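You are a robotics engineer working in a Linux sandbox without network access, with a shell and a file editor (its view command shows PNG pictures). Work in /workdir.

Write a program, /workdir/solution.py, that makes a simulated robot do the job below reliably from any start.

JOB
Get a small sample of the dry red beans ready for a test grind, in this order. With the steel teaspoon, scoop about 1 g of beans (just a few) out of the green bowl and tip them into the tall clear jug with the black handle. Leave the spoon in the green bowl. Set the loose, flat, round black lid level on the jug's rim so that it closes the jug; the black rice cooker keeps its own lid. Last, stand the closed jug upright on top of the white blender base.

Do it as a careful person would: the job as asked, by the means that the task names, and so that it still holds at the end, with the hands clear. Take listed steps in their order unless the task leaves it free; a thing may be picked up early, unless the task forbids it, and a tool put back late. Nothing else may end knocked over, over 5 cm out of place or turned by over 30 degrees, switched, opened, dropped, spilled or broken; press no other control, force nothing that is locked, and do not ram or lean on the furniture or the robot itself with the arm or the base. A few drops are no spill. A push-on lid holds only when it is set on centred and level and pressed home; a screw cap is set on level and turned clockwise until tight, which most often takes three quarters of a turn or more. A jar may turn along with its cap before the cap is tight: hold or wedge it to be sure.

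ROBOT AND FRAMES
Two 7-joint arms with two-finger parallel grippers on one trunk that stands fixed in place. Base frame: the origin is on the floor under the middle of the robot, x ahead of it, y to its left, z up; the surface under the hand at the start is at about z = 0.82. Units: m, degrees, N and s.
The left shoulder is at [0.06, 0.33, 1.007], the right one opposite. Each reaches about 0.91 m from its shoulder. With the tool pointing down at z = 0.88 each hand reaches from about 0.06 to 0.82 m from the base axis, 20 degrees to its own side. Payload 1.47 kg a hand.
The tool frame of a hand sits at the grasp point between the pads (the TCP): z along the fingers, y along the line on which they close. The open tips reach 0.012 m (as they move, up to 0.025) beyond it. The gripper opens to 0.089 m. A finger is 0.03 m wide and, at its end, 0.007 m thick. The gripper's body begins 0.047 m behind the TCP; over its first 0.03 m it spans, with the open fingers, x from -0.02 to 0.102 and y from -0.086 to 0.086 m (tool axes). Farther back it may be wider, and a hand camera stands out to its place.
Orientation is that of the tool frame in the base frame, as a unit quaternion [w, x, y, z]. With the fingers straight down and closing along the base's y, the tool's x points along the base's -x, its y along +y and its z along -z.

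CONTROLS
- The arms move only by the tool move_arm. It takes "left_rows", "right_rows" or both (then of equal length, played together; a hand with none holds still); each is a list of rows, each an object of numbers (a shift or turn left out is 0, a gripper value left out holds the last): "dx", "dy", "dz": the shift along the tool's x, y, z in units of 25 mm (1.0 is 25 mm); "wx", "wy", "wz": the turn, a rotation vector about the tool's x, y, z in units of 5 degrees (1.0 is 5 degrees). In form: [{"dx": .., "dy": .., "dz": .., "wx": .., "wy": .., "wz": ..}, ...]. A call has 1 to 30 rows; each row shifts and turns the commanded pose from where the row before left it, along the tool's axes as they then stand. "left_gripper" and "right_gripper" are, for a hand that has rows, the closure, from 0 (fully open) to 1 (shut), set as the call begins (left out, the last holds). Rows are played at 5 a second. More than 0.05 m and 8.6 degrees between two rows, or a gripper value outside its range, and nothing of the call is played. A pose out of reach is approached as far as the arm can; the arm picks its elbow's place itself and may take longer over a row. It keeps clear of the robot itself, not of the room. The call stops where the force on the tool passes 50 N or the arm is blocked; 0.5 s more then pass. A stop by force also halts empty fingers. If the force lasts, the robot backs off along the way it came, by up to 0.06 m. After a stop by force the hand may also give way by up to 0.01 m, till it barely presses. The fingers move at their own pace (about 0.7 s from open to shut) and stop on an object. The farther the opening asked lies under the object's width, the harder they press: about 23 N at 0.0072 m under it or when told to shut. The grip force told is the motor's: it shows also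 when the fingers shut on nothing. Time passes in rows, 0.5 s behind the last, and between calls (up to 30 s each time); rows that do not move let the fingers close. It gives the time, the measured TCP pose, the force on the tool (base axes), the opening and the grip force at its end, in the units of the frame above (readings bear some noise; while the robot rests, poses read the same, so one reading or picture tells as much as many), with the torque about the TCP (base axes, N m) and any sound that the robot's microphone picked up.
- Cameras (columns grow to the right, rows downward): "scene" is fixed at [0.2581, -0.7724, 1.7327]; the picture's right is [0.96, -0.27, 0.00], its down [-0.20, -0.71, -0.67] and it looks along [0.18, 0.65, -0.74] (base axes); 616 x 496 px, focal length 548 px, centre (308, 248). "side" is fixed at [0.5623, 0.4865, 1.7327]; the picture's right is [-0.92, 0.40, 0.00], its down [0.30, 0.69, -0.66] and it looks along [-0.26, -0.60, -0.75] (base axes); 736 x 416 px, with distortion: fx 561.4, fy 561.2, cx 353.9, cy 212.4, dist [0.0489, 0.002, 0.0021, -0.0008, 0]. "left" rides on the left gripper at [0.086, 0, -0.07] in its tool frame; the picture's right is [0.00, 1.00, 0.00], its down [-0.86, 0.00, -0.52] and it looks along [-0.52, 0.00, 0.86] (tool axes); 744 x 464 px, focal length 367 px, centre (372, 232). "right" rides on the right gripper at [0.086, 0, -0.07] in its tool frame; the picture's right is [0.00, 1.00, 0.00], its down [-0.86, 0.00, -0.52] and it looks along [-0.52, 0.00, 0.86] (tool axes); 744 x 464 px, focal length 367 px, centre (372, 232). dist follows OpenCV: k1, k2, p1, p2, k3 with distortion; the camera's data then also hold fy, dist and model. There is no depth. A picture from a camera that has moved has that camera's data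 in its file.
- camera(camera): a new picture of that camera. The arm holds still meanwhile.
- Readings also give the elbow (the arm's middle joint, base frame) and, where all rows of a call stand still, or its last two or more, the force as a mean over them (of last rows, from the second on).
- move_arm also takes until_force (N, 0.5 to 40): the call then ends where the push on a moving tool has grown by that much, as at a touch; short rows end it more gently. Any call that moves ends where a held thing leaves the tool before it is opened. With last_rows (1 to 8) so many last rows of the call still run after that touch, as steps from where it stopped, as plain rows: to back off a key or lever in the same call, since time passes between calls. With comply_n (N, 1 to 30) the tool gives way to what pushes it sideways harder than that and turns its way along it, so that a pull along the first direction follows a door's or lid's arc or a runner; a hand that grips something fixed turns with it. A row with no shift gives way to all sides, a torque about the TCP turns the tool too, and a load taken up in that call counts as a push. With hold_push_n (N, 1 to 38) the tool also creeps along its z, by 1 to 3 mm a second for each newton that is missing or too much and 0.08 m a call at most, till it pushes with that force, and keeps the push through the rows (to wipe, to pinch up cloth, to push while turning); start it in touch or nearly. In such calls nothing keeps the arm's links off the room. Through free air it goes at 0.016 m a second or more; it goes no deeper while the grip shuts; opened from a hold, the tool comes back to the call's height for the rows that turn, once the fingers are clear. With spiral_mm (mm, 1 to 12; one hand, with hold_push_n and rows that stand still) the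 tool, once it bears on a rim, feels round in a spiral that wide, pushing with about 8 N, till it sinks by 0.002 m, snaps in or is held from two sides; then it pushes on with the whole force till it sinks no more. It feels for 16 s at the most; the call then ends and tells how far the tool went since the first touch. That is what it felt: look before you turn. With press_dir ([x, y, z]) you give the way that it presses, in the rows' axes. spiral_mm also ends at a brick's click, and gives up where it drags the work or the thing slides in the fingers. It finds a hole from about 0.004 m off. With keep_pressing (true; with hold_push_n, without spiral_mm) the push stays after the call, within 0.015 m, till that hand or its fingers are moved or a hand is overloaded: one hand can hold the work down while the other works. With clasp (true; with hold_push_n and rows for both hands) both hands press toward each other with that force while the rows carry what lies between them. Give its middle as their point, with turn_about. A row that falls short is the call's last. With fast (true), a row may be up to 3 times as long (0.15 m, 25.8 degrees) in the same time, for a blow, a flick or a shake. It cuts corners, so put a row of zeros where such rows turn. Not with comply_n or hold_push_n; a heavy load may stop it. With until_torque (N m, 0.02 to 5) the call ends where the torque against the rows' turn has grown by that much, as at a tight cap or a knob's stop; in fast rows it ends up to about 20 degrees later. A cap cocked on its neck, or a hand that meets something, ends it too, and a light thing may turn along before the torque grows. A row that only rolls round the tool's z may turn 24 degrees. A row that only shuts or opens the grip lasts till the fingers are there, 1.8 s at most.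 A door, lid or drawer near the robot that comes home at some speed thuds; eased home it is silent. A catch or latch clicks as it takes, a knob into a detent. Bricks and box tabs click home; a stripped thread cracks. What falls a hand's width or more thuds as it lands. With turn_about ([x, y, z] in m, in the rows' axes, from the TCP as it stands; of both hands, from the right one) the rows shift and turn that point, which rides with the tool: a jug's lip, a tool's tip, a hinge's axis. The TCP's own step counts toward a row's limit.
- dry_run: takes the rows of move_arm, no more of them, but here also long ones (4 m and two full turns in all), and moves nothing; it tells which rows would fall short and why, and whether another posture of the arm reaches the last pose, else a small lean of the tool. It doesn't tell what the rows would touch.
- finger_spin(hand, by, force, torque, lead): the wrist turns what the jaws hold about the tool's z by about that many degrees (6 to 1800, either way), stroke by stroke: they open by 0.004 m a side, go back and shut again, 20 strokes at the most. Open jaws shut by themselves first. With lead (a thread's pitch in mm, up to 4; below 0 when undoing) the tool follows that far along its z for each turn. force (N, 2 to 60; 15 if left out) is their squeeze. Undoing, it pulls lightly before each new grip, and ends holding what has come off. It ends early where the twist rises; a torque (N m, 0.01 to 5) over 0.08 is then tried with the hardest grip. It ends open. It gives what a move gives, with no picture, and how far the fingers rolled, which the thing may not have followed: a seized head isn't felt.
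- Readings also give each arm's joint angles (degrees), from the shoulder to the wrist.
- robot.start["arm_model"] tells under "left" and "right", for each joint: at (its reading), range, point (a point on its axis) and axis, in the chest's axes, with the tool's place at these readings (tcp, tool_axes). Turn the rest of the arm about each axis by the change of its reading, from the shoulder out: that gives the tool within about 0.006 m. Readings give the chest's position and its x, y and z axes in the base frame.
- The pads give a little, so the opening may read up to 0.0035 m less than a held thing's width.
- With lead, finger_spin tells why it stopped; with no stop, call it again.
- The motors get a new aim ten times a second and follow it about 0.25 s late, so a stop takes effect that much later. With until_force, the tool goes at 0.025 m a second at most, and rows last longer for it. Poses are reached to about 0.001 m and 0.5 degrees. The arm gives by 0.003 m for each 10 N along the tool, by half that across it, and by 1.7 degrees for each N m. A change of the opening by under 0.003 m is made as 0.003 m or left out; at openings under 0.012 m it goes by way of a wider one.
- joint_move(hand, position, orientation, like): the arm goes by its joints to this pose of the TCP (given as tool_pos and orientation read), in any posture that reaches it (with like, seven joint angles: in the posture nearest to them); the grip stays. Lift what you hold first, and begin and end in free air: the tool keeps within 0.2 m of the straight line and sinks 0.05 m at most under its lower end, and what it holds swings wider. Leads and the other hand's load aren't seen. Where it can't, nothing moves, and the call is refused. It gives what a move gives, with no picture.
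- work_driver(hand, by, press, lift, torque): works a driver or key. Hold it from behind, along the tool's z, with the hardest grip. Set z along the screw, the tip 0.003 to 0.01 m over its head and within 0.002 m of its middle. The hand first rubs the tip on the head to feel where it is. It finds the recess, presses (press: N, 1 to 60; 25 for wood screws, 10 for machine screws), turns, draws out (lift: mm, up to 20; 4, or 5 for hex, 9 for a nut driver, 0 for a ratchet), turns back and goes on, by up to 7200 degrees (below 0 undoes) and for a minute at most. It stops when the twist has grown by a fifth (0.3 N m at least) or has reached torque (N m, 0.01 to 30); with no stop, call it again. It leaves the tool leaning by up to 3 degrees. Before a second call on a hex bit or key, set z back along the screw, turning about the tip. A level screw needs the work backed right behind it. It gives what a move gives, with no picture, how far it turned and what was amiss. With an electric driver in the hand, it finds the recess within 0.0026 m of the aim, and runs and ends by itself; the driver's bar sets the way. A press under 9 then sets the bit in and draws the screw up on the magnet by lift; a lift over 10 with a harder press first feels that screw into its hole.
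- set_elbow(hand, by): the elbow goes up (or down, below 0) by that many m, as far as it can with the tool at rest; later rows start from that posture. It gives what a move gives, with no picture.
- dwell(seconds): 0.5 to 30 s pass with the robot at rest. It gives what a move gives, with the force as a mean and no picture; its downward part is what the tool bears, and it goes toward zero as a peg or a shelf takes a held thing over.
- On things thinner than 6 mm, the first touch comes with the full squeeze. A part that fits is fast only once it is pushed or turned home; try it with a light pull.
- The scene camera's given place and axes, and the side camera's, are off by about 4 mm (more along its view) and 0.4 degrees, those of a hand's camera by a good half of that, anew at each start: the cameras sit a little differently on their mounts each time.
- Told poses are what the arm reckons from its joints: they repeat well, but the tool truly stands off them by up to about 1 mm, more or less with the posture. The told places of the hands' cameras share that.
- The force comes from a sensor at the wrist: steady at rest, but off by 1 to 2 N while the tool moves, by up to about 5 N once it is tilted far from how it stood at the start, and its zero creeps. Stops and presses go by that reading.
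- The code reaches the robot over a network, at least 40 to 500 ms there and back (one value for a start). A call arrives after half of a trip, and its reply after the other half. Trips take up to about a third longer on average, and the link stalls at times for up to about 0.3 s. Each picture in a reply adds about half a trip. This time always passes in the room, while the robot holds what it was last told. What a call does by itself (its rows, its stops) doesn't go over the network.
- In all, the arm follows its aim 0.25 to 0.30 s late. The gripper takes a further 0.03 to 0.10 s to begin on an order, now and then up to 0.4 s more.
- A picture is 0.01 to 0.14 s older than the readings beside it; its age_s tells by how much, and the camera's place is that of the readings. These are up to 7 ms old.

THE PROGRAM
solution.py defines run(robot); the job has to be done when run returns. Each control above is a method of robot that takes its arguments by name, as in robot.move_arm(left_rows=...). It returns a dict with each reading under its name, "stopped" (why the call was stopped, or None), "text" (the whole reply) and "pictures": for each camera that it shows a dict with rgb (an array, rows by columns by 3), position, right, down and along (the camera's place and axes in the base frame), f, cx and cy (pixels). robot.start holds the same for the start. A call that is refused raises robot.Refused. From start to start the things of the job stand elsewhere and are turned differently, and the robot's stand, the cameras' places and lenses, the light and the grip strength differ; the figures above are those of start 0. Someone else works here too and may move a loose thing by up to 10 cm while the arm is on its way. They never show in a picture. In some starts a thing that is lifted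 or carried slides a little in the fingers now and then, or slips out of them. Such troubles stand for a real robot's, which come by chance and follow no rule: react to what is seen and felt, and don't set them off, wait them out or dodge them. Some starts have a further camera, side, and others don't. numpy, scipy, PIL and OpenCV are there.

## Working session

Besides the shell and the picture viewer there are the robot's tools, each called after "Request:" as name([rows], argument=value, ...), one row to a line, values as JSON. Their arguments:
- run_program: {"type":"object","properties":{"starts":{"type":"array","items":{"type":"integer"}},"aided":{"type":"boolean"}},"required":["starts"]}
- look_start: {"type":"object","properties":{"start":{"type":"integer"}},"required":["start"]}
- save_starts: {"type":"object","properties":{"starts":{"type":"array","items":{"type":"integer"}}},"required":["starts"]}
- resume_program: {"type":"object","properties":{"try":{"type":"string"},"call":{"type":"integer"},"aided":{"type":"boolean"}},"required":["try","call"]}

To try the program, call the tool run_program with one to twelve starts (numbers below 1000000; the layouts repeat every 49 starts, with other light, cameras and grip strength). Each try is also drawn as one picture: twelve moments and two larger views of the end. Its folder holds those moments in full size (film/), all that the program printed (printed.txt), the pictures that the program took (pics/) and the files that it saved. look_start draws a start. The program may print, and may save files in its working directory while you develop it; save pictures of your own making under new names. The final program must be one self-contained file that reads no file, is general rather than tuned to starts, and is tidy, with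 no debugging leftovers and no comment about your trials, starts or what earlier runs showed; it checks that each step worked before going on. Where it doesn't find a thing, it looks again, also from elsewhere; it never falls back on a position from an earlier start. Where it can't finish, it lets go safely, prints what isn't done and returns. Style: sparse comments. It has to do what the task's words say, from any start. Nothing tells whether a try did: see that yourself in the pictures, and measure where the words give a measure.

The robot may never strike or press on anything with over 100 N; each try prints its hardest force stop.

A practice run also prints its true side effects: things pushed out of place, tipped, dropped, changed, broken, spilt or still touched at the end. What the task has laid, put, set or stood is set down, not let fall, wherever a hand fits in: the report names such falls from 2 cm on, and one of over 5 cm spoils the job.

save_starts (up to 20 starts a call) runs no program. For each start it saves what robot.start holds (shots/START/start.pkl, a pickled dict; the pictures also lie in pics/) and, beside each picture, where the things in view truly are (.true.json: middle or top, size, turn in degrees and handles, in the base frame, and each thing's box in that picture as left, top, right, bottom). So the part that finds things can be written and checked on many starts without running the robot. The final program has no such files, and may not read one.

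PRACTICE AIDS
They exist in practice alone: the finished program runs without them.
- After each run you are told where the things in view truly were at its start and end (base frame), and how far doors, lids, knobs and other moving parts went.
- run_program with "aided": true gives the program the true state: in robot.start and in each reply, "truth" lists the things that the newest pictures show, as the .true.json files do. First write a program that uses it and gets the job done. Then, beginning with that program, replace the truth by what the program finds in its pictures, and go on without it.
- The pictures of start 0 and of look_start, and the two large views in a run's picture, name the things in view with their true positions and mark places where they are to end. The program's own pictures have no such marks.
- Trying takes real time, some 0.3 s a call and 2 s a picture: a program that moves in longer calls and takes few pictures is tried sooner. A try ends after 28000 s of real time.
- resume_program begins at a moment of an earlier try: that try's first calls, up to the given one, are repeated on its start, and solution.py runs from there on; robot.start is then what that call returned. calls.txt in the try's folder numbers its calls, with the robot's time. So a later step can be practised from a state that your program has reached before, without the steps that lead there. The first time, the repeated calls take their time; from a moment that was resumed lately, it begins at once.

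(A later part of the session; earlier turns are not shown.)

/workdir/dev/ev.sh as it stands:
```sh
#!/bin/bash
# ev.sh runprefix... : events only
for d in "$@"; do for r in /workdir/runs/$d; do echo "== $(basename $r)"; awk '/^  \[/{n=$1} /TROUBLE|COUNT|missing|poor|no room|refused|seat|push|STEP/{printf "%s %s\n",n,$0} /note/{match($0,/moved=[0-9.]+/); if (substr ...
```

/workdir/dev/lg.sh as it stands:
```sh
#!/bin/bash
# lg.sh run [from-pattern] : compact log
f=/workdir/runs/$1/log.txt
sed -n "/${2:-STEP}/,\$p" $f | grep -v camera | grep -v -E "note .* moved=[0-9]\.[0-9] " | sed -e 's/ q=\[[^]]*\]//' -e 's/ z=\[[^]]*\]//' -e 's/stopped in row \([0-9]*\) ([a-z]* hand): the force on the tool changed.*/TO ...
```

```bash
cd /workdir; ls runs 2>/dev/null | tail -5; ls; W=1100 dev/ev.sh '033_start1073*'
```

```text
033_start1073
033_start1074
033_start1075
033_start1076
033_start1077
__pycache__
build.sh
dev
pics
runs
shots
solution.py
src
start0
tmp
== 033_start1073
 S:finding0;[4] S:tipping0;[27] refused [ 53. 40. -3. 38. 29. 120. 61.];[46] C[5,5] j0;[70] C[2,2] j0;[78] C[2,2] j0;[88] C[0,0] j2;[88] refused [ 52. 47. 53. 40. -68. 131. -52.];[98] poor red [0.338 0.443 0.82 ] 0.76 0.0248;[107] C[0,0] j2;[126] C[0,0] j2;[144] C[1,1] j2;[152] C[1,1] j2;[153] note lid [0.4113,-0.397] 0 moved=17.0 err=[-1.7,-17.0];[154] note lid [0.413,-0.3803] 0 moved=16.8 err=[-0.0,-0.3];[162] C[0,0] j3;[230] C[0,0] j3;[248] C[0,0] j3;[266] C[2,2] j3;[285] TROUBLE the spoon has slid in the fingers;[285] S:tipping1;[350] C[3,3] j3;[374] C[3,3] j3;[398] C[3,3] j3;[468] C[0,0] j3;[472] S:leaving0;[489] S:closing0;[523] seat [0.2 0.2 1.1] 0.0;[527] S:standing0;[577] push 0.1;[584] S:moving0;
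```

```bash
cd /workdir; cat runs/033_start1073/printed.txt | tail -30; ls runs/033_start1073; grep -n -i "stop" runs/033_start1073/calls.txt | head -20; dev/lg.sh 033_start1073 "stop|force" 300 | head -40
```

```text
Done, with 3 beans in the jug.
calls.txt
film
film.png
log.txt
pics
pics.pkl
printed.txt
solution.py
```

```bash
cd /workdir; W=1100 dev/ev.sh '033_*'; cat dev/lg.sh; cat dev/log2.py; wc -l src/*
```

```text
== 033_start1029
 S:finding0;[4] S:tipping0;[89] C[4,4] j0;[101] C[4,3,4,4] j0;[111] C[0,0] j4;[114] S:leaving0;[131] S:closing0;[152] missing jug;[166] seat [0.1 0.3 0.5] 0.8;[170] S:standing0;[220] push 0.3;[228] S:moving0;

== 033_start1030
 S:finding0;[4] S:tipping0;[18] no room to level;[28] note lid [0.3539,-0.2443] 0 moved=13.1 err=[2.9,8.7];[30] note lid [0.3487,-0.2602] 0 moved=16.7 err=[-2.3,-7.2];[31] note lid [0.354,-0.2442] 0 moved=16.9 err=[3.0,8.8];[33] note lid [0.3463,-0.2622] 0 moved=19.7 err=[-4.7,-9.2];[34] note lid [0.3537,-0.2441] 0 moved=19.6 err=[2.7,8.9];[42] C[6,6] j0;[44] note lid [0.3481,-0.2603] 0 moved=17.1 err=[-2.9,-7.3];[45] note lid [0.3539,-0.2442] 0 moved=17.1 err=[2.9,8.8];[52] note lid [0.3519,-0.2579] 0 moved=13.8 err=[0.9,-4.9];[53] note lid [0.3541,-0.2443] 0 moved=13.8 err=[3.1,8.7];[55] note lid [0.3488,-0.2599] 0 moved=16.5 err=[-2.2,-6.9];[56] note lid [0.3539,-0.2442] 0 moved=16.5 err=[2.9,8.8];[67] C[3,3] j0;[75] C[3,3] j0;[85] C[0,0] j3;[102] C[1,1] j3;[110] C[1,1] j3;[120] C[0,0] j4;[123] S:leaving0;[139] note lid [0.3496,-0.2595] 0 moved=16.1 err=[-1.4,-6.5];[140] note lid [0.3538,-0.2441] 0 moved=16.0 err=[2.8,8.9];[140] S:closing0;[174] seat [-0.4 -0.3 1.2] 0.0;[178] S:standing0;[230] push 1.5;[232] push -0.0;[239] S:moving0;

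== 033_start1031
 S:finding0;[4] S:tipping0;[17] no room to level;[86] C[5,5] j0;[110] C[2,2] j0;[118] C[2,2] j0;[128] C[0,0] j2;[145] C[0,0] j2;[163] C[1,1] j2;[171] C[1,1] j2;[181] C[0,0] j3;[198] C[3,3] j3;[222] C[2,2] j3;[248] C[1,1] j3;[256] C[1,1] j3;[266] C[0,0] j4;[269] S:leaving0;[286] S:closing0;[323] seat [-0.7 0.2 1.6] 0.0;[327] S:standing0;[378] push -0.6;[386] S:moving0;

== 033_start1057
 S:finding0;[4] S:tipping0;[46] C[3,3] j0;[54] C[3,3] j0;[64] C[0,0] j3;[81] C[2,2] j3;[105] C[1,1] j3;[113] C[1,1] j3;[123] C[0,0] j4;[126] S:leaving0;[143] S:closing0;[179] seat [ 0.9 -0.4 -0. ] 0.8;[183] S:standing0;[234] push -0.0;[241] S:moving0;

== 033_start1070
 S:finding0;[4] S:tipping0;[61] TROUBLE the spoon is not between the fingers;[61] S:tipping1;[63] note spoon [0.2572,0.0852] -135 moved=68.1 err=[1.2,0.2],0.9;[98] note lid [0.3279,-0.2668] 0 moved=14.1 err=[-2.1,-10.8];[99] note lid [0.3325,-0.2539] 0 moved=13.7 err=[2.5,2.1];[107] C[5,5] j0;[114] refused [ 24. 37. 61. 59. -55. 123. -77.];[128] TROUBLE the spoon has slid in the fingers;[128] S:tipping1;[131] refused [ 65. 42. -1. 43. -29. 93. 138.];[198] C[1,1] j0;[206] C[1,1] j0;[216] C[0,0] j1;[233] C[2,2] j1;[241] C[2,2] j1;[251] C[0,0] j3;[273] C[1,1] j3;[281] C[1,1] j3;[291] C[0,0] j4;[294] S:leaving0;[311] S:closing0;[345] seat [0.7 0.9 0.6] 0.0;[349] S:standing0;[400] push 0.1;[408] S:moving0;

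== 033_start1071
 S:finding0;[4] S:tipping0;[44] C[3,3] j0;[52] C[3,3] j0;[62] C[0,0] j3;[79] C[0,0] j3;[97] C[0,0] j3;[98] TROUBLE no clear way to scoop and tip the beans;[98] S:tipping1;[160] C[0,0] j3;[178] C[1,1] j3;[186] C[1,1] j3;[196] C[0,0] j4;[199] S:leaving0;[216] S:closing0;[252] seat [-0.3 0.1 0.4] 0.0;[256] S:standing0;[311] push -1.7;[313] push -0.4;[321] S:moving0;

== 033_start1072
 S:finding0;[4] S:tipping0;[17] TROUBLE the spoon is not between the fingers;[17] S:tipping1;[19] note spoon [0.3651,0.1602] 21 moved=73.5 err=[1.1,-2.8],-0.1;[35] no room to level;[59] C[5,5] j0;[130] C[1,1] j0;[138] C[1,1] j0;[148] C[0,0] j1;[165] C[2,2] j1;[173] C[2,2] j1;[183] C[0,0] j3;[200] C[2,2] j3;[225] C[0,0] j3;[287] C[1,1] j3;[295] C[1,1] j3;[305] C[0,0] j4;[308] S:leaving0;[324] note lid [0.3504,-0.3437] 0 moved=18.3 err=[-9.6,-11.7];[325] note lid [0.3632,-0.3311] 0 moved=18.0 err=[3.2,0.9];[325] S:closing0;[358] seat [0.4 1.5 1.7] 0.0;[362] S:standing0;[413] push -0.3;[421] S:moving0;

== 033_start1073
 S:finding0;[4] S:tipping0;[27] refused [ 53. 40. -3. 38. 29. 120. 61.];[46] C[5,5] j0;[70] C[2,2] j0;[78] C[2,2] j0;[88] C[0,0] j2;[88] refused [ 52. 47. 53. 40. -68. 131. -52.];[98] poor red [0.338 0.443 0.82 ] 0.76 0.0248;[107] C[0,0] j2;[126] C[0,0] j2;[144] C[1,1] j2;[152] C[1,1] j2;[153] note lid [0.4113,-0.397] 0 moved=17.0 err=[-1.7,-17.0];[154] note lid [0.413,-0.3803] 0 moved=16.8 err=[-0.0,-0.3];[162] C[0,0] j3;[230] C[0,0] j3;[248] C[0,0] j3;[266] C[2,2] j3;[285] TROUBLE the spoon has slid in the fingers;[285] S:tipping1;[350] C[3,3] j3;[374] C[3,3] j3;[398] C[3,3] j3;[468] C[0,0] j3;[472] S:leaving0;[489] S:closing0;[523] seat [0.2 0.2 1.1] 0.0;[527] S:standing0;[577] push 0.1;[584] S:moving0;

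== 033_start1074
 S:finding0;[4] S:tipping0;[44] C[2,2] j0;[53] C[2,2] j0;[63] C[0,0] j2;[80] C[0,0] j2;[98] C[0,0] j2;[116] C[1,1] j2;[125] C[1,1] j2;[135] C[0,0] j3;[152] C[1,1] j3;[160] C[1,1] j3;[170] C[0,0] j4;[173] S:leaving0;[190] S:closing0;[220] seat [0.6 0.9 0.1] 0.0;[224] S:standing0;[272] push -0.0;[279] S:moving0;

== 033_start1075
 S:finding0;[4] S:tipping0;[16] no room to level;[40] C[2,2] j0;[48] C[2,2] j0;[58] C[0,0] j2;[76] C[2,2] j2;[84] C[3,3] j2;[110] C[2,2] j2;[118] C[2,2] j2;[128] C[0,0] j4;[131] S:leaving0;[148] S:closing0;[180] seat [0.1 1. 0.1] 0.0;[184] S:standing0;[231] push -0.5;[238] S:moving0;

== 033_start1076
 S:finding0;[4] S:tipping0;[16] no room to level;[31] note lid [0.2707,-0.4204] 0 moved=15.3 err=[-12.3,-9.4];[32] note lid [0.2817,-0.4097] 0 moved=15.3 err=[-1.3,1.3];[40] C[3,3] j0;[48] C[3,3] j0;[58] C[0,0] j3;[75] C[3,3] j3;[90] note lid [0.268,-0.4225] 0 moved=18.7 err=[-15.0,-11.5];[91] note lid [0.2817,-0.4098] 0 moved=18.7 err=[-1.3,1.2];[94] TROUBLE the spoon has slid in the fingers;[94] S:tipping1;[140] TROUBLE the left hand  (the held thing left the tool; the commanded pose is now the measured one);[140] S:tipping2;[166] TROUBLE the left hand  (the held thing left the tool; the commanded pose is now the measured one);[166] S:tipping3;[170] note spoon [0.433,-0.2609] -44 moved=46.8 err=[0.0,0.1],1.6;[260] C[0,0] j3;[278] C[2,2] j3;[302] C[1,1] j3;[310] C[1,1] j3;[320] C[0,0] j4;[323] S:leaving0;[340] S:closing0;[350] note lid [0.3793,-0.4024] 0 moved=95.8 err=[6.3,0.6];[351] TROUBLE the lid has moved;[351] S:closing1;[383] seat [ 0.1 -0.1 1.1] 0.0;[387] S:standing0;[431] push -0.3;[439] S:moving0;

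== 033_start1077
 S:finding0;[4] S:tipping0;[18] no room to level;[24] TROUBLE the left hand  (the held thing left the tool; the commanded pose is now the measured one);[24] S:tipping1;[28] note spoon [0.2243,0.1041] 10 moved=75.8 err=[0.3,1.1],0.3;[69] C[4,4] j0;[77] C[4,4] j0;[87] C[0,0] j4;[90] S:leaving0;[107] S:closing0;[142] seat [ 0.4 -1.3 -1. ] 0.0;[146] S:standing0;[217] push -1.4;[219] push -1.3;[221] push -1.5;[223] push -1.6;[225] push -0.1;[227] note closed jug [0.6412,-0.286] -179 moved=15.1 err=[-0.7,-2.7],-2.7;[233] S:moving0;

#!/bin/bash
# lg.sh run [from-pattern] : compact log
f=/workdir/runs/$1/log.txt
sed -n "/${2:-STEP}/,\$p" $f | grep -v camera | grep -v -E "note .* moved=[0-9]\.[0-9] " | sed -e 's/ q=\[[^]]*\]//' -e 's/ z=\[[^]]*\]//' -e 's/stopped in row \([0-9]*\) ([a-z]* hand): the force on the tool changed.*/TOUCH \1/' -e "s/'until_force'/uf/" -e 's/, /,/g' -e 's/move_ //' -e 's/^ *//' | cut -c1-${3:-200}
import pickle as _pickle
_T, _P, _M = {}, [], []
import time as _time
_N = [0]
_F = open('log.txt', 'a', buffering=1)
def SAY(*a):
    print(*a, file=_F)
def LOG(rig, control, a, r):
    _N[0] += 1
    _T.update(TRUTH(r))
    if control == 'camera':
        SAY(f'  [{_N[0]}] camera {a["camera"]}')
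        _P.append((_N[0], a['camera'], rig.opening(a['camera']), rig.offsets[a['camera']], rig.held, rig.holder, rig.in_hand, dict(rig.counter.poses), TRUTH(r), _M.pop() if _M else None))
        _pickle.dump(_P, open('pics.pkl', 'wb')); return
    if control == 'dry_run': return
    h = a.get('hand') or ('left' if 'left_rows' in a else 'right' if 'right_rows' in a else getattr(rig, '_h', 'left'))
    rig._h = h
    p, R = rig.pose(h)
    x = {k: v for k, v in a.items() if not k.endswith('rows') and k not in ('hand', 'position', 'orientation', 'like')}
    extra = f' like_err={np.abs(np.degrees(rig.joints(h)) - a["like"]).max():.0f}' if 'like' in a else ''
    snd = [l for l in r['text'].split('\n') if 'sound' in l or 'heard' in l]
    SAY(f'  [{_N[0]}] {r["time"]:.1f} {control[:5]} {h[0]} n={len(a.get(h + "_rows", []))} {x or ""} p={p.round(4).tolist()} z={R[:, 2].round(2).tolist()} w={rig.opening(h)}/{r[h + "_grasp_force"]} F={r.get(h + "_mean force", r[h + "_contact_force"])} T={r[h + "_ft_torque"]} q={np.degrees(rig.joints(h)).round().astype(int).tolist()}{extra} {snd or ""} {(r["stopped"] or "")[:110]}')
def TRUTH(r):
    t = r.get('truth') or []
    out = {}
    for x in t:
        k = x['name']
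        while k in out: k += '+'
        out[k] = x
    return out
_NAMES = {'bowl': 'plastic bowl', 'lid': 'blender lid', 'base': 'blender', 'spoon': 'teaspoon', 'jug': 'blender jug', 'closed jug': 'blender jug'}
def MARK(rig, what): _M.append(what)
def NOTE(name, old, pose, found, in_sight, doubt):
    t = _T.get(_NAMES.get(name)); err = ''
    if t:
        c = np.array(t['centre'][:2]) - (0.025 * heading(t['yaw'])[:2] if 'jug' in name else 0)
        err = f' err={(1000 * (pose[0][:2] - c)).round(1).tolist()}' + (f",{wrap(bearing(pose[1][:, 0]) - t['yaw']):.1f}" if name in ('spoon', 'jug', 'closed jug') else '')
    d = 1000 * np.linalg.norm(pose[0] - old[0]) if old else -1
    SAY(f'   note {name} {pose[0][:2].round(4).tolist()} {bearing(pose[1][:, 0]):.0f} f={found:.2f} s={in_sight:.2f} doubt={1000 * doubt:.1f} moved={d:.1f}{err}')
def HELD(rig, pose, found, in_sight):
    was = compose(rig.pose(rig.holder), rig.in_hand); d = compose(inverse(was), pose); t = _T.get(_NAMES[rig.held], {})
    e = Rotation.from_matrix(pose[1]).as_euler('ZYX', degrees=True).round(1).tolist()
    SAY(f'   held {rig.held} f={found:.2f} s={in_sight:.2f} shift={(1000 * d[0]).round(1).tolist()} turn={Rotation.from_matrix(d[1]).as_rotvec(degrees=True).round(1).tolist()} at={pose[0].round(4).tolist()} ypr={e} true={t.get("centre")} {t.get("yaw")} tilt={t.get("tilt")} z={t.get("foot_top_z")}')
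def BEANMAP(*a): pass
   137 src/a_geom.py
   246 src/b_plan.py
   316 src/d_see.py
   202 src/e_find.py
   211 src/f_rig.py
    92 src/g_ways.py
   261 src/h_hands.py
   503 src/i_job.py
  1968 total
```

```bash
cd /workdir; grep -n -i -E "50 N|passed|blocked|overload|exceed|limit" runs/033_start1073/log.txt | cut -c1-420 | head; echo; grep -o -E "[0-9]\] .{0,10}(stopped.*)" runs/033_start1073/log.txt | head -3; grep -E "stopped" runs/033_start1073/log.txt | sed -e 's/.*stopped/stopped/' | sed -e 's/[0-9]\+/N/g' | sort | uniq -c
```

```text
807:  [504] 886.9 move_ r n=1 {'right_gripper': 1.0} p=[0.4154, -0.3797, 0.8682] z=[0.0, 0.0, -1.0] w=0.0508/0.0 F=[-1.22, -0.04, 1.95] T=[0.02, -0.01, 0.03] q=[-49, -17, 41, 148, 15, 46, 160]  stopped in row 1 (right hand): the force on the tool passed its limit at 50 N (the readings are from after the

7]  stopped in row 8 (left hand): the force on the tool changed by as much as was asked; the commanded pose now li
2]  stopped in row 9 (left hand): the force on the tool changed by as much as was asked; the commanded pose now li
6]  stopped in row 11 (left hand): the force on the tool changed by as much as was asked; the commanded pose now l
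      3 stopped in row N (left hand): the force on the tool changed by as much as was asked; the commanded pose now l
      5 stopped in row N (left hand): the force on the tool changed by as much as was asked; the commanded pose now li
      3 stopped in row N (right hand): the force on the tool changed by as much as was asked; the commanded pose now 
      2 stopped in row N (right hand): the force on the tool changed by as much as was asked; the commanded pose now l
      1 stopped in row N (right hand): the force on the tool passed its limit at N N (the readings are from after the
```

```bash
cd /workdir; cat src/i_job.py
```

```text
# ---------------------------------------------------------------- the job

class Job(Hands):

    WANTED = 4  # beans of about 0.27 g
    SCOOPING_SLIP, LAYING_SLIP = (0.012, 19, 22), (0.025, 32, 30)

    def __init__(self, robot):
        super().__init__(robot)
        self.beans, self.beans_done = 0, False
        self.strokes, self.keen = [], 0.0

    # ------------------------------------------------------------ beans

    def fetch_beans(self):
        while self.beans < self.WANTED - (len(self.strokes) >= 12 and not self.keep_level):
            if len(self.strokes) >= 40:
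                raise Trouble("the spoon does not take up the right number of beans")
            if not self.keep_level:
                self.have_spoon()
                self.take_stroke()
            count = self.count_beans() if tilt(self.held_pose()) < 35 else np.inf
            if count > self.WANTED - self.beans + (len(self.strokes) >= 12):
                self.keen = max(self.keen - 0.3, 0.0)
                self.tip_back()
            elif count:
                self.deliver(count)
            else:
                self.keen, self.keep_level = min(self.keen + 0.4, 1.0), False
                self.withdraw(self.holder)
            self.progress()
        if self.held and not beans_show_in_jug(self.peer_into_jug(), self.where("jug")[0]):
            self.beans //= 2  # some may lie hidden under the cone
            raise Trouble("no beans show in the jug")
        self.beans_done = True

    def spoon_leg(self, hand, in_hand, touch, poses):
        return [(self.planner(hand, touch, 0.007, ("spoon", in_hand), True), gripping(in_hand, poses))]

    def stroke_leg(self, hand, in_hand, yaw):
        bowl = self.where("bowl")[0]
        return self.spoon_leg(hand, in_hand, ("bowl", "table"), into_bowl(bowl, yaw) + scoop(bowl, yaw, self.keen))

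    def delivery_legs(self, hand, in_hand, start, tip):
        way = tipping(self.where("jug")[0], JUG_H, *tip)
        lifted = raised(start, max(way[0][0][2] - start[0][2], 0.001))
        return self.spoon_leg(hand, in_hand, (), [start, lifted, way[0]]) + self.spoon_leg(hand, in_hand, ("jug",), way)

    def plan_stroke(self, hand, in_hand):
        """The heading and legs of a stroke, if may be through beans that the last ones left alone, from which the jug can be reached."""
        bowl, jug = self.where("bowl")[0], self.where("jug")[0]
        now = bearing((self.pose(hand)[1] @ in_hand[1])[:, 0]) if self.strokes else 0.0
        worn = lambda yaw: sum(0.3 * 0.6 ** k for k, old in enumerate(self.strokes[::-1]) if yaw == old)
        stroke = functools.cache(lambda yaw: self.rate(hand, self.stroke_leg(hand, in_hand, yaw)))
        tipped = functools.cache(lambda tip: self.rate(hand, self.spoon_leg(hand, in_hand, ("jug",), tipping(jug, JUG_H, *tip))))
        legs = lambda yaw, tip: self.stroke_leg(hand, in_hand, yaw) + self.delivery_legs(hand, in_hand, scoop(bowl, yaw)[-1], tip)
        options = [(worn(yaw) + abs(wrap(yaw - now)) / 600 + abs(wrap(tip[0] - yaw)) / 700, (yaw, tip))
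                   for yaw in YAWS for tip in TIPPINGS if abs(wrap(tip[0] - yaw)) <= 120]
        rate = lambda yaw, tip: -1 if stroke(yaw) <= 0 or tipped(tip) < 0.2 else self.rate(hand, legs(yaw, tip))
        yaw, tip = self.choose(options, rate, "scoop and tip the beans")
        return yaw, legs(yaw, tip)

    def pinch_legs(self, hand, spoon, *how):
        return [(self.planner(hand, ("table", "spoon"), JAWS["spoon"], (), True), spoon_descent(spoon, *how))]

    def snag(self, spoon, *how):
        """How deep the spoon would brush other things on its way up."""
        way = np.array([p for p, _ in subdivide(spoon_descent(spoon, *how), 0.01, 90)])
        balls = moved_balls(spoon, LOADS["spoon"])
        return max(0.0, -post_gap(balls[:, :3] + (way - way[-1])[:, None], balls[:, 3], self.counter.posts_but("spoon")).min())

    def spoon_sits_well(self):
        limits = self.LAYING_SLIP if self.beans_done else self.SCOOPING_SLIP
        return bool(self.pinched) and self.unseen < 5 and (np.abs(self.slip - (0, 4, 0)) < limits).all()

    def have_spoon(self):
        """See to it that a hand holds the spoon in a grip that is fit for scooping."""
        @functools.cache
        def can_scoop(hand):
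            try:
                return bool(self.plan_stroke(hand, compose(inverse(spoon_descent(self.where("spoon"), 25, 0)[-1]), self.where("spoon"))))
            except Blocked:
                return False

        def rate(least, hand, *how):
            score = self.rate(hand, self.pinch_legs(hand, self.where("spoon"), *how))
            return score if score > least and not self.snag(self.where("spoon"), *how) and can_scoop(hand) else -1

        if self.held and self.spoon_sits_well():
            return
        if self.held:
            self.lay_spoon_aside()
        hands = HANDS if self.where("bowl")[0][1] > -0.2 else HANDS[::-1]
        if not any(map(can_scoop, hands)):
            raise Blocked("no clear way to scoop and tip the beans")
        options = [(abs(lean - 25) / 60 + abs(slant - 15) / 300 + 0.05 * hands.index(hand), (hand, lean, slant))
                   for hand in HANDS for lean, slant in ((25, 15), (25, 0), (30, 30), (35, 35), (18, 0), (12, 0))]
        plan = lambda least: self.choose(options, functools.partial(rate, least), "take the spoon for scooping", least)
        try:
            how = plan(0.4)
        except Blocked:
            self.shift_spoon([hand for hand in hands if can_scoop(hand)])
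            how = plan(0.0)
        self.pinch_spoon(*how)
        self.see_held()
        if not self.spoon_sits_well():
            raise Trouble("the spoon sits askew in the fingers")

    def shift_spoon(self, takers):
        """Take a hemmed-in spoon in any way, and lay it where it can be taken properly."""
        spoon = self.where("spoon")
        slopes = ((15, 0), (0, 0), (25, 25), (35, 35), (25, 55), (-15, -15), (-30, -35), (-25, -55))
        ways = [(lean, slant, along, around) for lean, slant in slopes for along in (0.0, -0.025, -0.045) for around in (0, 180)]
        options = [(abs(abs(lean) - 15) / 200 + abs(slant) / 400 + 0.05 * bool(around) - 4 * along + 40 * self.snag(spoon, lean, slant, along, around),
                    (hand, lean, slant, along, around)) for hand in HANDS for lean, slant, along, around in ways]
        self.pinch_spoon(*self.choose(options, lambda hand, *how: self.rate(hand, self.pinch_legs(hand, spoon, *how)), "reach the spoon"))
        self.pinched = None
        self.lay_spoon_aside(takers)

    def lay_spoon_aside(self, takers=HANDS):
        self.put_aside(suits=lambda pose: max(self.rate(hand, self.pinch_legs(hand, pose, 25, 15)) for hand in takers))

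    def pinch_spoon(self, hand, *how):
        way = lambda: spoon_descent(self.where("spoon"), *how)[:-1]
        self.park(other(hand))
        self.withdraw(hand)
        self.grip(hand, JAWS["spoon"])
        self.travel(hand, self.pinch_legs(hand, self.where("spoon"), *how))
        self.close_in(hand, "spoon", way, ("table", "spoon"))
        self.centre_over_spoon(hand, way)
        self.level_spoon(hand, *how)
        self.centre_over_spoon(hand, way)
        if not self.touch(hand, -0.022 * UP, 3):
            raise Trouble("the fingers did not meet the counter")
        back = way()[::-1]
        self.take_hold(hand, "spoon")
        self.pinched = self.in_hand = squared(self.in_hand)
        self.slip, self.unseen = np.zeros(3), 0
        self.go(hand, back[0], step=0.004)
        self.go(hand, *back[1:], step=0.025)
        self.check_hold()

    def centre_over_spoon(self, hand, way):
        for _ in range(3):
            picture = self.picture(hand)
            pose, found, _ = self.counter.refit("spoon", self.where("spoon"), picture, (0.005, 0.002, 0.001, 0.0005))
            if not found:
                self.counter.missing.add("spoon")
                raise Trouble("the spoon is not between the fingers")
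            self.counter.poses["spoon"] = pose
            shift, (p, r) = way()[-1][0] - picture.tool[0], self.pose(hand)
            SAY('   centring', np.round(1000 * r.T @ shift, 2), round(found, 2))  #DEV
            if abs(shift @ r[:, 1]) < 0.0008 and np.linalg.norm(shift) < 0.002:
                return
            self.go(hand, (p + shift, way()[-1][1]))

    def level_spoon(self, hand, lean, _slant, _along=0, around=0):
        """A spoon may lie rolled on its round bowl. Where there is room, a light press on both its edges levels it."""
        here = self.pose(hand)
        for lean in (lean, 0, -35 if around else 35):
            rim = spoon_descent(self.where("spoon"), lean, 0, 0.045 + 0.014 * np.sign(lean) * np.cos(np.radians(around)), around)[-1]
            way = [here, raised(here, 0.008), raised(rim, 0.022), raised(rim, 0.008)]
            if self.rate_from_here(hand, [(self.planner(hand, ("table", "spoon")), way)]) > 0.3:
                self.creep(hand, *way[1:3])
                self.touch(hand, -0.017 * UP, 2.5)
                self.go(hand, way[2], step=0.004)
                return self.go(hand, way[1], way[0], step=0.015)
        SAY('   no room to level')  #DEV

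    def dip_into_bowl(self, way, legs):
        """Bring the spoon's tip to just over the beans, and see there once more how it sits."""
        hand, touch = self.holder, ("bowl", "table")
        self.travel(hand, legs)
        self.close_in(hand, "bowl", lambda: way()[:3], touch)
        self.see_held(self.check_way(hand, lambda: way()[2:], touch, "bowl", self.where("bowl")))
        self.go(hand, way()[3], step=0.02)
        self.see_held()
        if not self.spoon_sits_well():
            self.go(hand, way()[2], way()[1], step=0.02)
            raise Trouble("the spoon has slid in the fingers")

    def take_stroke(self):
        hand = self.holder
        self.park(other(hand))
        self.withdraw(hand)
        yaw, legs = self.plan_stroke(hand, self.in_hand)
        way = lambda: self.stroke_leg(hand, self.in_hand, yaw)[0][1]
        self.dip_into_bowl(way, legs)
        self.strokes.append(yaw)
        self.keep_level = True
        self.go(hand, *way()[3:-2], step=0.005, degrees=2.5)
        self.go(hand, *way()[-2:], step=0.01, degrees=3)

    def count_beans(self):
        """Count what lies in the spoon, and again once it lies still."""
        counts = []
        while len(counts) < 2 or (counts[-1] != counts[-2] and len(counts) < 5):
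            self.feel(self.holder)
            self.check_hold()
            MARK(self, 'count')  #DEV
            picture = self.picture(self.holder)
            self.see_held(picture)
            counts.append(beans_in_spoon(picture, compose(picture.tool, self.in_hand)))
        SAY('   COUNT', counts, 'in jug', self.beans)  #DEV
        return counts[-1]

    def tip_back(self):
        hand, now, bowl = self.holder, self.held_pose(), self.where("bowl")
        way = lambda height, tip: tipping(bowl[0], height, *tip)
        over = lambda *how: [now, spoon_over(bowl[0], now[0][2] - TABLE + 0.015, bearing(now[1][:, 0]), -8)] + way(*how)
        options = [(abs(wrap(tip[0] - bearing(now[1][:, 0]))) / 500 + 3 * (height - 0.04), (height, tip))
                   for tip in TIPPINGS + [(yaw, 58, 0) for yaw in YAWS] for height in (0.04, BOWL_H, 0.1, 0.14)]
        rate = lambda *how: self.rate_from_here(hand, self.spoon_leg(hand, self.in_hand, ("bowl",), over(*how)))
        how = self.choose(options, rate, "tip the beans back")
        self.bring(over(*how)[1:3], step=0.015, degrees=4)
        self.check_way(hand, list, (), "bowl", bowl)
        self.bring(way(*how)[1:3], step=0.015, degrees=6)
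        self.feel(hand)
        self.bring(way(*how)[3:])
        self.keep_level = False
        self.withdraw(hand)

    def plan_delivery(self):
        hand, now = self.holder, self.held_pose()
        options = [(abs(wrap(tip[0] - bearing(now[1][:, 0]))) / 500, (tip,)) for tip in TIPPINGS]
        tip, = self.choose(options, lambda tip: self.rate_from_here(hand, self.delivery_legs(hand, self.in_hand, now, tip)), "tip the beans into the jug")
        return tip, self.delivery_legs(hand, self.in_hand, now, tip)[0][1]

    def deliver(self, count):
        hand = self.holder
        self.park(other(hand))
        self.go(hand, self.plan_delivery()[1][1], step=0.015)
        MARK(self, 'lifted')  #DEV
        self.see_held(self.look(hand))
        was = self.where("jug")
        tip, way = self.plan_delivery()
        self.go(hand, *way[1:], step=0.012, degrees=3)
        self.counter.sighted.clear()
        again = self.count_beans()
        self.check_way(hand, list, (), "jug", was)
        self.confirm("jug")
        if again > max(count, self.WANTED - self.beans):
            return self.tip_back()
        poses = tipping(self.where("jug")[0], JUG_H, *tip)
        self.bring(poses[:2], step=0.01, degrees=5)
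        self.beans += again
        self.bring(poses[2:3], step=0.01, degrees=5)
        self.feel(hand)
        self.bring(poses[3:])
        left = self.count_beans()
        self.beans -= min(left, again)
        self.keep_level = left > 0

    def peer_into_jug(self):
        """A picture from straight over the jug, with the spoon swung out of the line of sight."""
        hand, yaw = self.holder, bearing(self.held_pose()[1][:, 0])

        def legs(more, roll):
            r = attitude(yaw + more, 0, roll) @ pointing(0, 25)
            return [(self.planner(hand), [(at(self.where("jug")[0], 0.375) - r @ CAMERA_AT, r)])]

        options = [(abs(more) / 300, (more, roll)) for more in (0, -45, 45, -90, 90, 180) for roll in (-20, 20)]
        self.travel(hand, legs(*self.choose(options, lambda *how: self.rate(hand, legs(*how)), "look into the jug")))
        MARK(self, 'injug')  #DEV
        return self.check_way(hand, list, (), "jug", self.where("jug"))

    def leave_spoon(self):
        if self.held or "spoon" in self.counter.poses:
            self.have_spoon()
            self.lay_spoon_in_bowl()

    def lay_spoon_in_bowl(self):
        hand = self.holder
        way = lambda yaw: gripping(self.in_hand, into_bowl(self.where("bowl")[0], yaw) + laying(self.where("bowl")[0], yaw))
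        legs = lambda yaw: [(self.planner(hand, ("bowl", "table"), 0.024), way(yaw) + [raised(backed(way(yaw)[-1], 0.05), 0.1)])]
        handle_end = lambda yaw: at(self.where("bowl")[0] - 0.085 * heading(yaw), 0.07)
        now = bearing(self.held_pose()[1][:, 0])
        options = [(abs(wrap(yaw - now)) / 600 + 2 * max(0.1 - self.counter.room_at(handle_end(yaw), "bowl"), 0), (yaw,)) for yaw in YAWS]
        self.park(other(hand))
        yaw, = self.choose(options, lambda yaw: self.rate(hand, legs(yaw)), "lay the spoon in the bowl")
        self.dip_into_bowl(lambda: way(yaw), legs(yaw))
        self.go(hand, *way(yaw)[3:], step=0.005, degrees=2.5)
        self.release()
        self.counter.extra["spoon handle"] = [[*handle_end(yaw)[:2], 0.015, TABLE + 0.05, TABLE + 0.09]]
        self.withdraw(hand)
        self.check_spoon_in_bowl(hand, yaw)

    def check_spoon_in_bowl(self, hand, yaw):
        for look in (lambda: self.look(hand), lambda: self.look_at(self.where("bowl")[0])):
            MARK(self, 'laid')  #DEV
            picture = look()
            resting = spoon_at(self.where("bowl")[0], yaw, 0.03, 0.006, 31)
            _, found, in_sight = fit(spoon_handle_edges, resting, [picture], (0.005, 0.005, 0.001, 0, 0.02, 0.1), (0.008, 0.004, 0.002, 0.001))
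            SAY('   rests', round(found, 2), round(in_sight, 2))  #DEV
            if found * in_sight > 0.7:
                return
        self.counter.discover("spoon", [picture])
        if "spoon" in self.counter.poses:
            raise Trouble("the spoon lies beside the bowl")
        print("The spoon was let go in the bowl, but does not show clearly there.")

    # ------------------------------------------------------------ lid

    def lid_legs(self, hand, lift, *how):
        down = lid_descent(lift[0], *how)
        load = "lid", compose(inverse(down[-1]), lift[0])
        return [(self.planner(hand, ("lid",), JAWS["lid"], ahead=True), down + gripping(load[1], lift[1:3])),
                (self.planner(hand, ("lid", "table"), 2 * KNOB_R, load, True), gripping(load[1], lift[2:]))]

    def seating_leg(self, hand, in_hand, yaw):
        """Down onto the jug's rim and off again, with the tool's x toward yaw."""
        r = attitude(yaw - bearing(in_hand[1][0]))
        down = gripping(in_hand, [(at(self.where("jug")[0], height), r) for height in (JUG_H + 0.04, JUG_H + 0.008, LID_SEAT)])
        return [(self.planner(hand, ("lid", "jug"), JAWS["lid"], ("lid", in_hand), True), down + [backed(down[-1], 0.05)])]

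    def take_lid(self):
        lid, lift = self.where("lid"), self.lifting("lid", JUG_H + 0.04)
        seats = functools.cache(lambda hand, lean, yaw: self.rate(hand, self.seating_leg(hand, compose(inverse(lid_descent(lid, 0, lean)[-1]), lid), yaw)))
        takes = functools.cache(lambda hand, *how: self.rate(hand, self.lid_legs(hand, lift, *how)))
        options = [(0.1 * (hand == "left") + (lean / 50) ** 2 + abs(turned) / 600 + abs(yaw - 180) / 1000, (hand, yaw, lean, turned))
                   for hand in HANDS for yaw in range(0, 360, 45) for lean in (0, -15, 15, -30, 30) for turned in range(-135, 181, 45)]
        rate = lambda hand, yaw, lean, turned: takes(hand, yaw, lean) > 0 and min(takes(hand, yaw, lean), seats(hand, lean, (yaw + turned) % 360))
        hand, *how, _ = self.choose(options, rate, "take the lid")
        self.park(other(hand), self.where("jug")[0] + 0.12 * UP)
        self.withdraw(hand)
        self.grip(hand, JAWS["lid"])
        self.travel(hand, self.lid_legs(hand, lift, *how))
        self.close_in(hand, "lid", lambda: lid_descent(self.where("lid"), *how), ("lid",))
        lift = self.lifting("lid", JUG_H + 0.04)
        picture = self.take_hold(hand, "lid")
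        lift = gripping(self.in_hand, lift)
        self.see_held(picture)
        self.go(hand, *lift[1:3], step=0.005)
        self.go(hand, lift[3], step=0.025)

    def close_jug(self):
        if "jug" in self.counter.poses:
            if not self.held:
                self.take_lid()
            self.seat_lid()
        self.confirm("closed jug")

    def seat_lid(self):
        hand, counter = self.holder, self.counter
        self.park(other(hand), self.where("jug")[0] + 0.12 * UP)
        self.see_held(self.look(hand))
        now, was = bearing(self.pose(hand)[1][:, 0]), self.where("jug")
        options = [(abs(wrap(yaw - now)) / 500, (yaw,)) for yaw in range(0, 360, 15)]
        leg = lambda yaw: self.seating_leg(hand, self.in_hand, yaw)
        straight = lambda yaw: self.rate_from_here(hand, [(self.planner(hand), [self.pose(hand), leg(yaw)[0][1][0]])] + leg(yaw))
        yaw, = self.choose(options, lambda yaw: max(straight(yaw), 0.4 * self.rate(hand, leg(yaw))), "put the lid on the jug")
        way = lambda: leg(yaw)[0][1]
        self.travel(hand, leg(yaw))
        if counter.doubt["jug"] > 0.008:
            self.look_at(self.where("jug")[0] + 0.1 * UP)
        self.see_held(self.check_way(hand, way, ("jug",), "jug", was))
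        self.creep(hand, way()[0], way()[1])
        self.lower(5)
        self.see_held()
        lid = self.held_pose()
        SAY('   seat', np.round(1000 * (lid[0] - at(self.where('jug')[0], LID_SEAT)), 1), round(tilt(lid), 1))  #DEV
        if abs(lid[0][2] - TABLE - LID_SEAT) > 0.005:
            counter.doubt["jug"] = 0.02
            self.go(hand, raised(self.pose(hand), 0.05), step=0.01)
            raise Trouble("the lid does not sink into the jug's mouth")
        self.release()
        jug = counter.forget("jug")
        counter.expect("closed jug", jug[0], bearing(jug[1][:, 0]), 0.01)
        self.look(hand)

    # ------------------------------------------------------------ jug

    CARRIES = [(abs(turned) / 600 + 2 * (height - BASE_H - 0.04), (height, turned))
               for height in (BASE_H + 0.04, 0.28) for turned in (0, -35, 35, -70, 70, -110, 110)]

    def on_base(self, within):
        return bool(np.linalg.norm(self.where("closed jug")[0] - at(self.where("base")[0], BASE_H)) < within)

    def take_jug(self, name, carries, what):
        """Lift the jug by its handle, in a grip that allows one of the carries to the base, if any are given."""
        lift, seat = self.lifting(name, 0.04), at(self.where("base")[0], BASE_H)

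        def legs(hand, side, swing, dip, *carry):
            down = jug_descent(lift[0], side, swing, dip)
            load = name, compose(inverse(down[-1]), lift[0])
            jug = self.counter.poses.pop(name)
            up = [(self.planner(hand, (), JAWS[name], ahead=True), down[1:] + gripping(load[1], lift[1:]))]
            up += self.carrying_legs(hand, load, lift[-1], seat, *carry) if carry else []
            self.counter.poses[name] = jug
            return [(self.planner(hand, (), JAWS[name], ahead=True), down[:2])] + up

        takes = functools.cache(lambda hand, *how: self.rate(hand, legs(hand, *how)))
        options = [(dip / 70 + swing / 80 + penalty, (hand, side, swing, dip, *carry)) for hand in HANDS
                   for side in (-1, 1) for swing, dip in JUG_GRIPS for penalty, carry in carries or [(0, ())]]
        hand, *how = self.choose(options, lambda *how: takes(*how[:4]) > 0 and takes(*how), what)
        self.park(other(hand), lift[0][0] + 0.12 * UP)
        self.withdraw(hand)
        self.grip(hand, JAWS[name])
        self.travel(hand, legs(hand, *how))
        self.close_in(hand, name, lambda: jug_descent(self.where(name), *how[:3]), (name,))
        lift = self.lifting(name, 0.04)
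        self.empty_force = self.pose(hand)[1].T @ self.feel(hand)
        self.take_hold(hand, name)
        self.keep_level = True
        self.bring(lift[1:], step=0.004)
        self.see_held()

    def mount_jug(self):
        if self.held or not self.on_base(0.012):
            if not self.held:
                self.take_jug("closed jug", self.CARRIES, "put the jug on the base")
            self.stand_jug()
        self.confirm("closed jug")
        if not self.on_base(0.012):
            raise Trouble("the jug stands off the middle of the base")

    def stand_jug(self):
        hand, seat = self.holder, lambda: at(self.where("base")[0], BASE_H)
        self.park(other(hand), seat() + 0.06 * UP)
        self.look(hand)
        jug, was = self.held_pose(), self.where("base")
        rate = lambda *how: self.rate_from_here(hand, self.carrying_legs(hand, (self.held, self.in_hand), jug, seat(), *how))
        height, turned = self.choose(self.CARRIES, rate, "carry the jug to the base")
        way = lambda: carrying(jug, seat(), height, turned)
        self.bring(way()[1:2], step=0.015, degrees=3)
        self.see_held(self.check_way(hand, lambda: gripping(self.in_hand, way()[1:]), (), "base", was))
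        self.bring(way()[1:2], step=0.015, degrees=3)
        self.bring(way()[2:], step=0.015, degrees=3)
        with contextlib.suppress(Blocked):
            self.counter.doubt["base"] = max(self.counter.doubt["base"], 0.006)  # jug and base are best judged in one picture
            self.look_at(seat() + 0.1 * UP, (0.36, 0.44, 0.52))
        self.set_down(seat(), bearing(way()[-1][1][:, 0]))
        self.park(hand)
        self.counter.sighted.clear()
        self.look(hand)

    def move_jug(self):
        """Stand the jug where it is easier to work at and round."""
        name, = self.counter.poses.keys() & set(JUGS)
        old, spoon = self.where(name), self.counter.poses.get("spoon")

        def drawback(pose):
            crowding = max(0.12 - post_gap(spoon[0][None], np.zeros(1), posts_of(name, pose)), 0) if spoon else 0
            under_cupboard = max(pose[0][0] - self.counter.wall + CUPBOARD_DEPTH + 0.1, 0)
            change = np.linalg.norm(pose[0] - old[0]) + angle_between(pose[1], old[1]) / 1000
            return 6 * crowding + 4 * under_cupboard + abs(wrap(bearing(pose[1][:, 0]) - 180)) / 400 + 5 * max(0.08 - change, 0)

        self.take_jug(name, None, "move the jug")
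        self.put_aside(drawback)

    def clear_away(self):
        for hand in HANDS:
            self.park(hand)

    # ------------------------------------------------------------ setbacks

    def recover(self, blocked=False):
        """Get back to a state from which the step can be taken up again."""
        if self.held:
            self.feel(self.holder)
        if self.held and not self.holding():
            self.lose_hold()
        for hand in HANDS:
            self.withdraw(hand)
        self.find_missing()
        if not self.held:
            return blocked and self.move_jug()
        again = blocked or self.setbacks % 3 == 0 or not self.holding_well() or self.held == "jug"
        if self.held == "spoon" and self.keep_level and (again or self.setbacks >= 2):
            self.tip_back()
        if again:
            self.lay_spoon_aside() if self.held == "spoon" else self.put_aside()

    def give_up(self):
        for action in (self.recover, self.put_aside, self.clear_away):
            try:
                if self.held or action != self.put_aside:
                    action()
            except Trouble as trouble:
                print(f"While stopping: {trouble}")


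def run(robot):
    job, trouble = Job(robot), None
    steps = [("finding the things", job.survey), ("tipping the beans into the jug", job.fetch_beans),
             ("leaving the spoon in the bowl", job.leave_spoon), ("closing the jug", job.close_jug),
             ("standing the jug on the base", job.mount_jug), ("moving the hands clear", job.clear_away)]
    while steps:
        try:
            SAY('STEP', steps[0][0], job.setbacks)  #DEV
            if job.setbacks:
                job.recover(isinstance(trouble, Blocked))
            steps[0][1]()
            steps.pop(0)
            job.progress()
        except Trouble as latest:
            SAY('TROUBLE', latest)  #DEV
            job.setbacks, trouble = job.setbacks + 1, latest
            if job.setbacks > 10:
                job.give_up()
                print(f"Stopped: {trouble}. Not done: " + ", ".join(what for what, _ in steps) + ".")
                return
    print(f"Done, with {job.beans} beans in the jug.")
```

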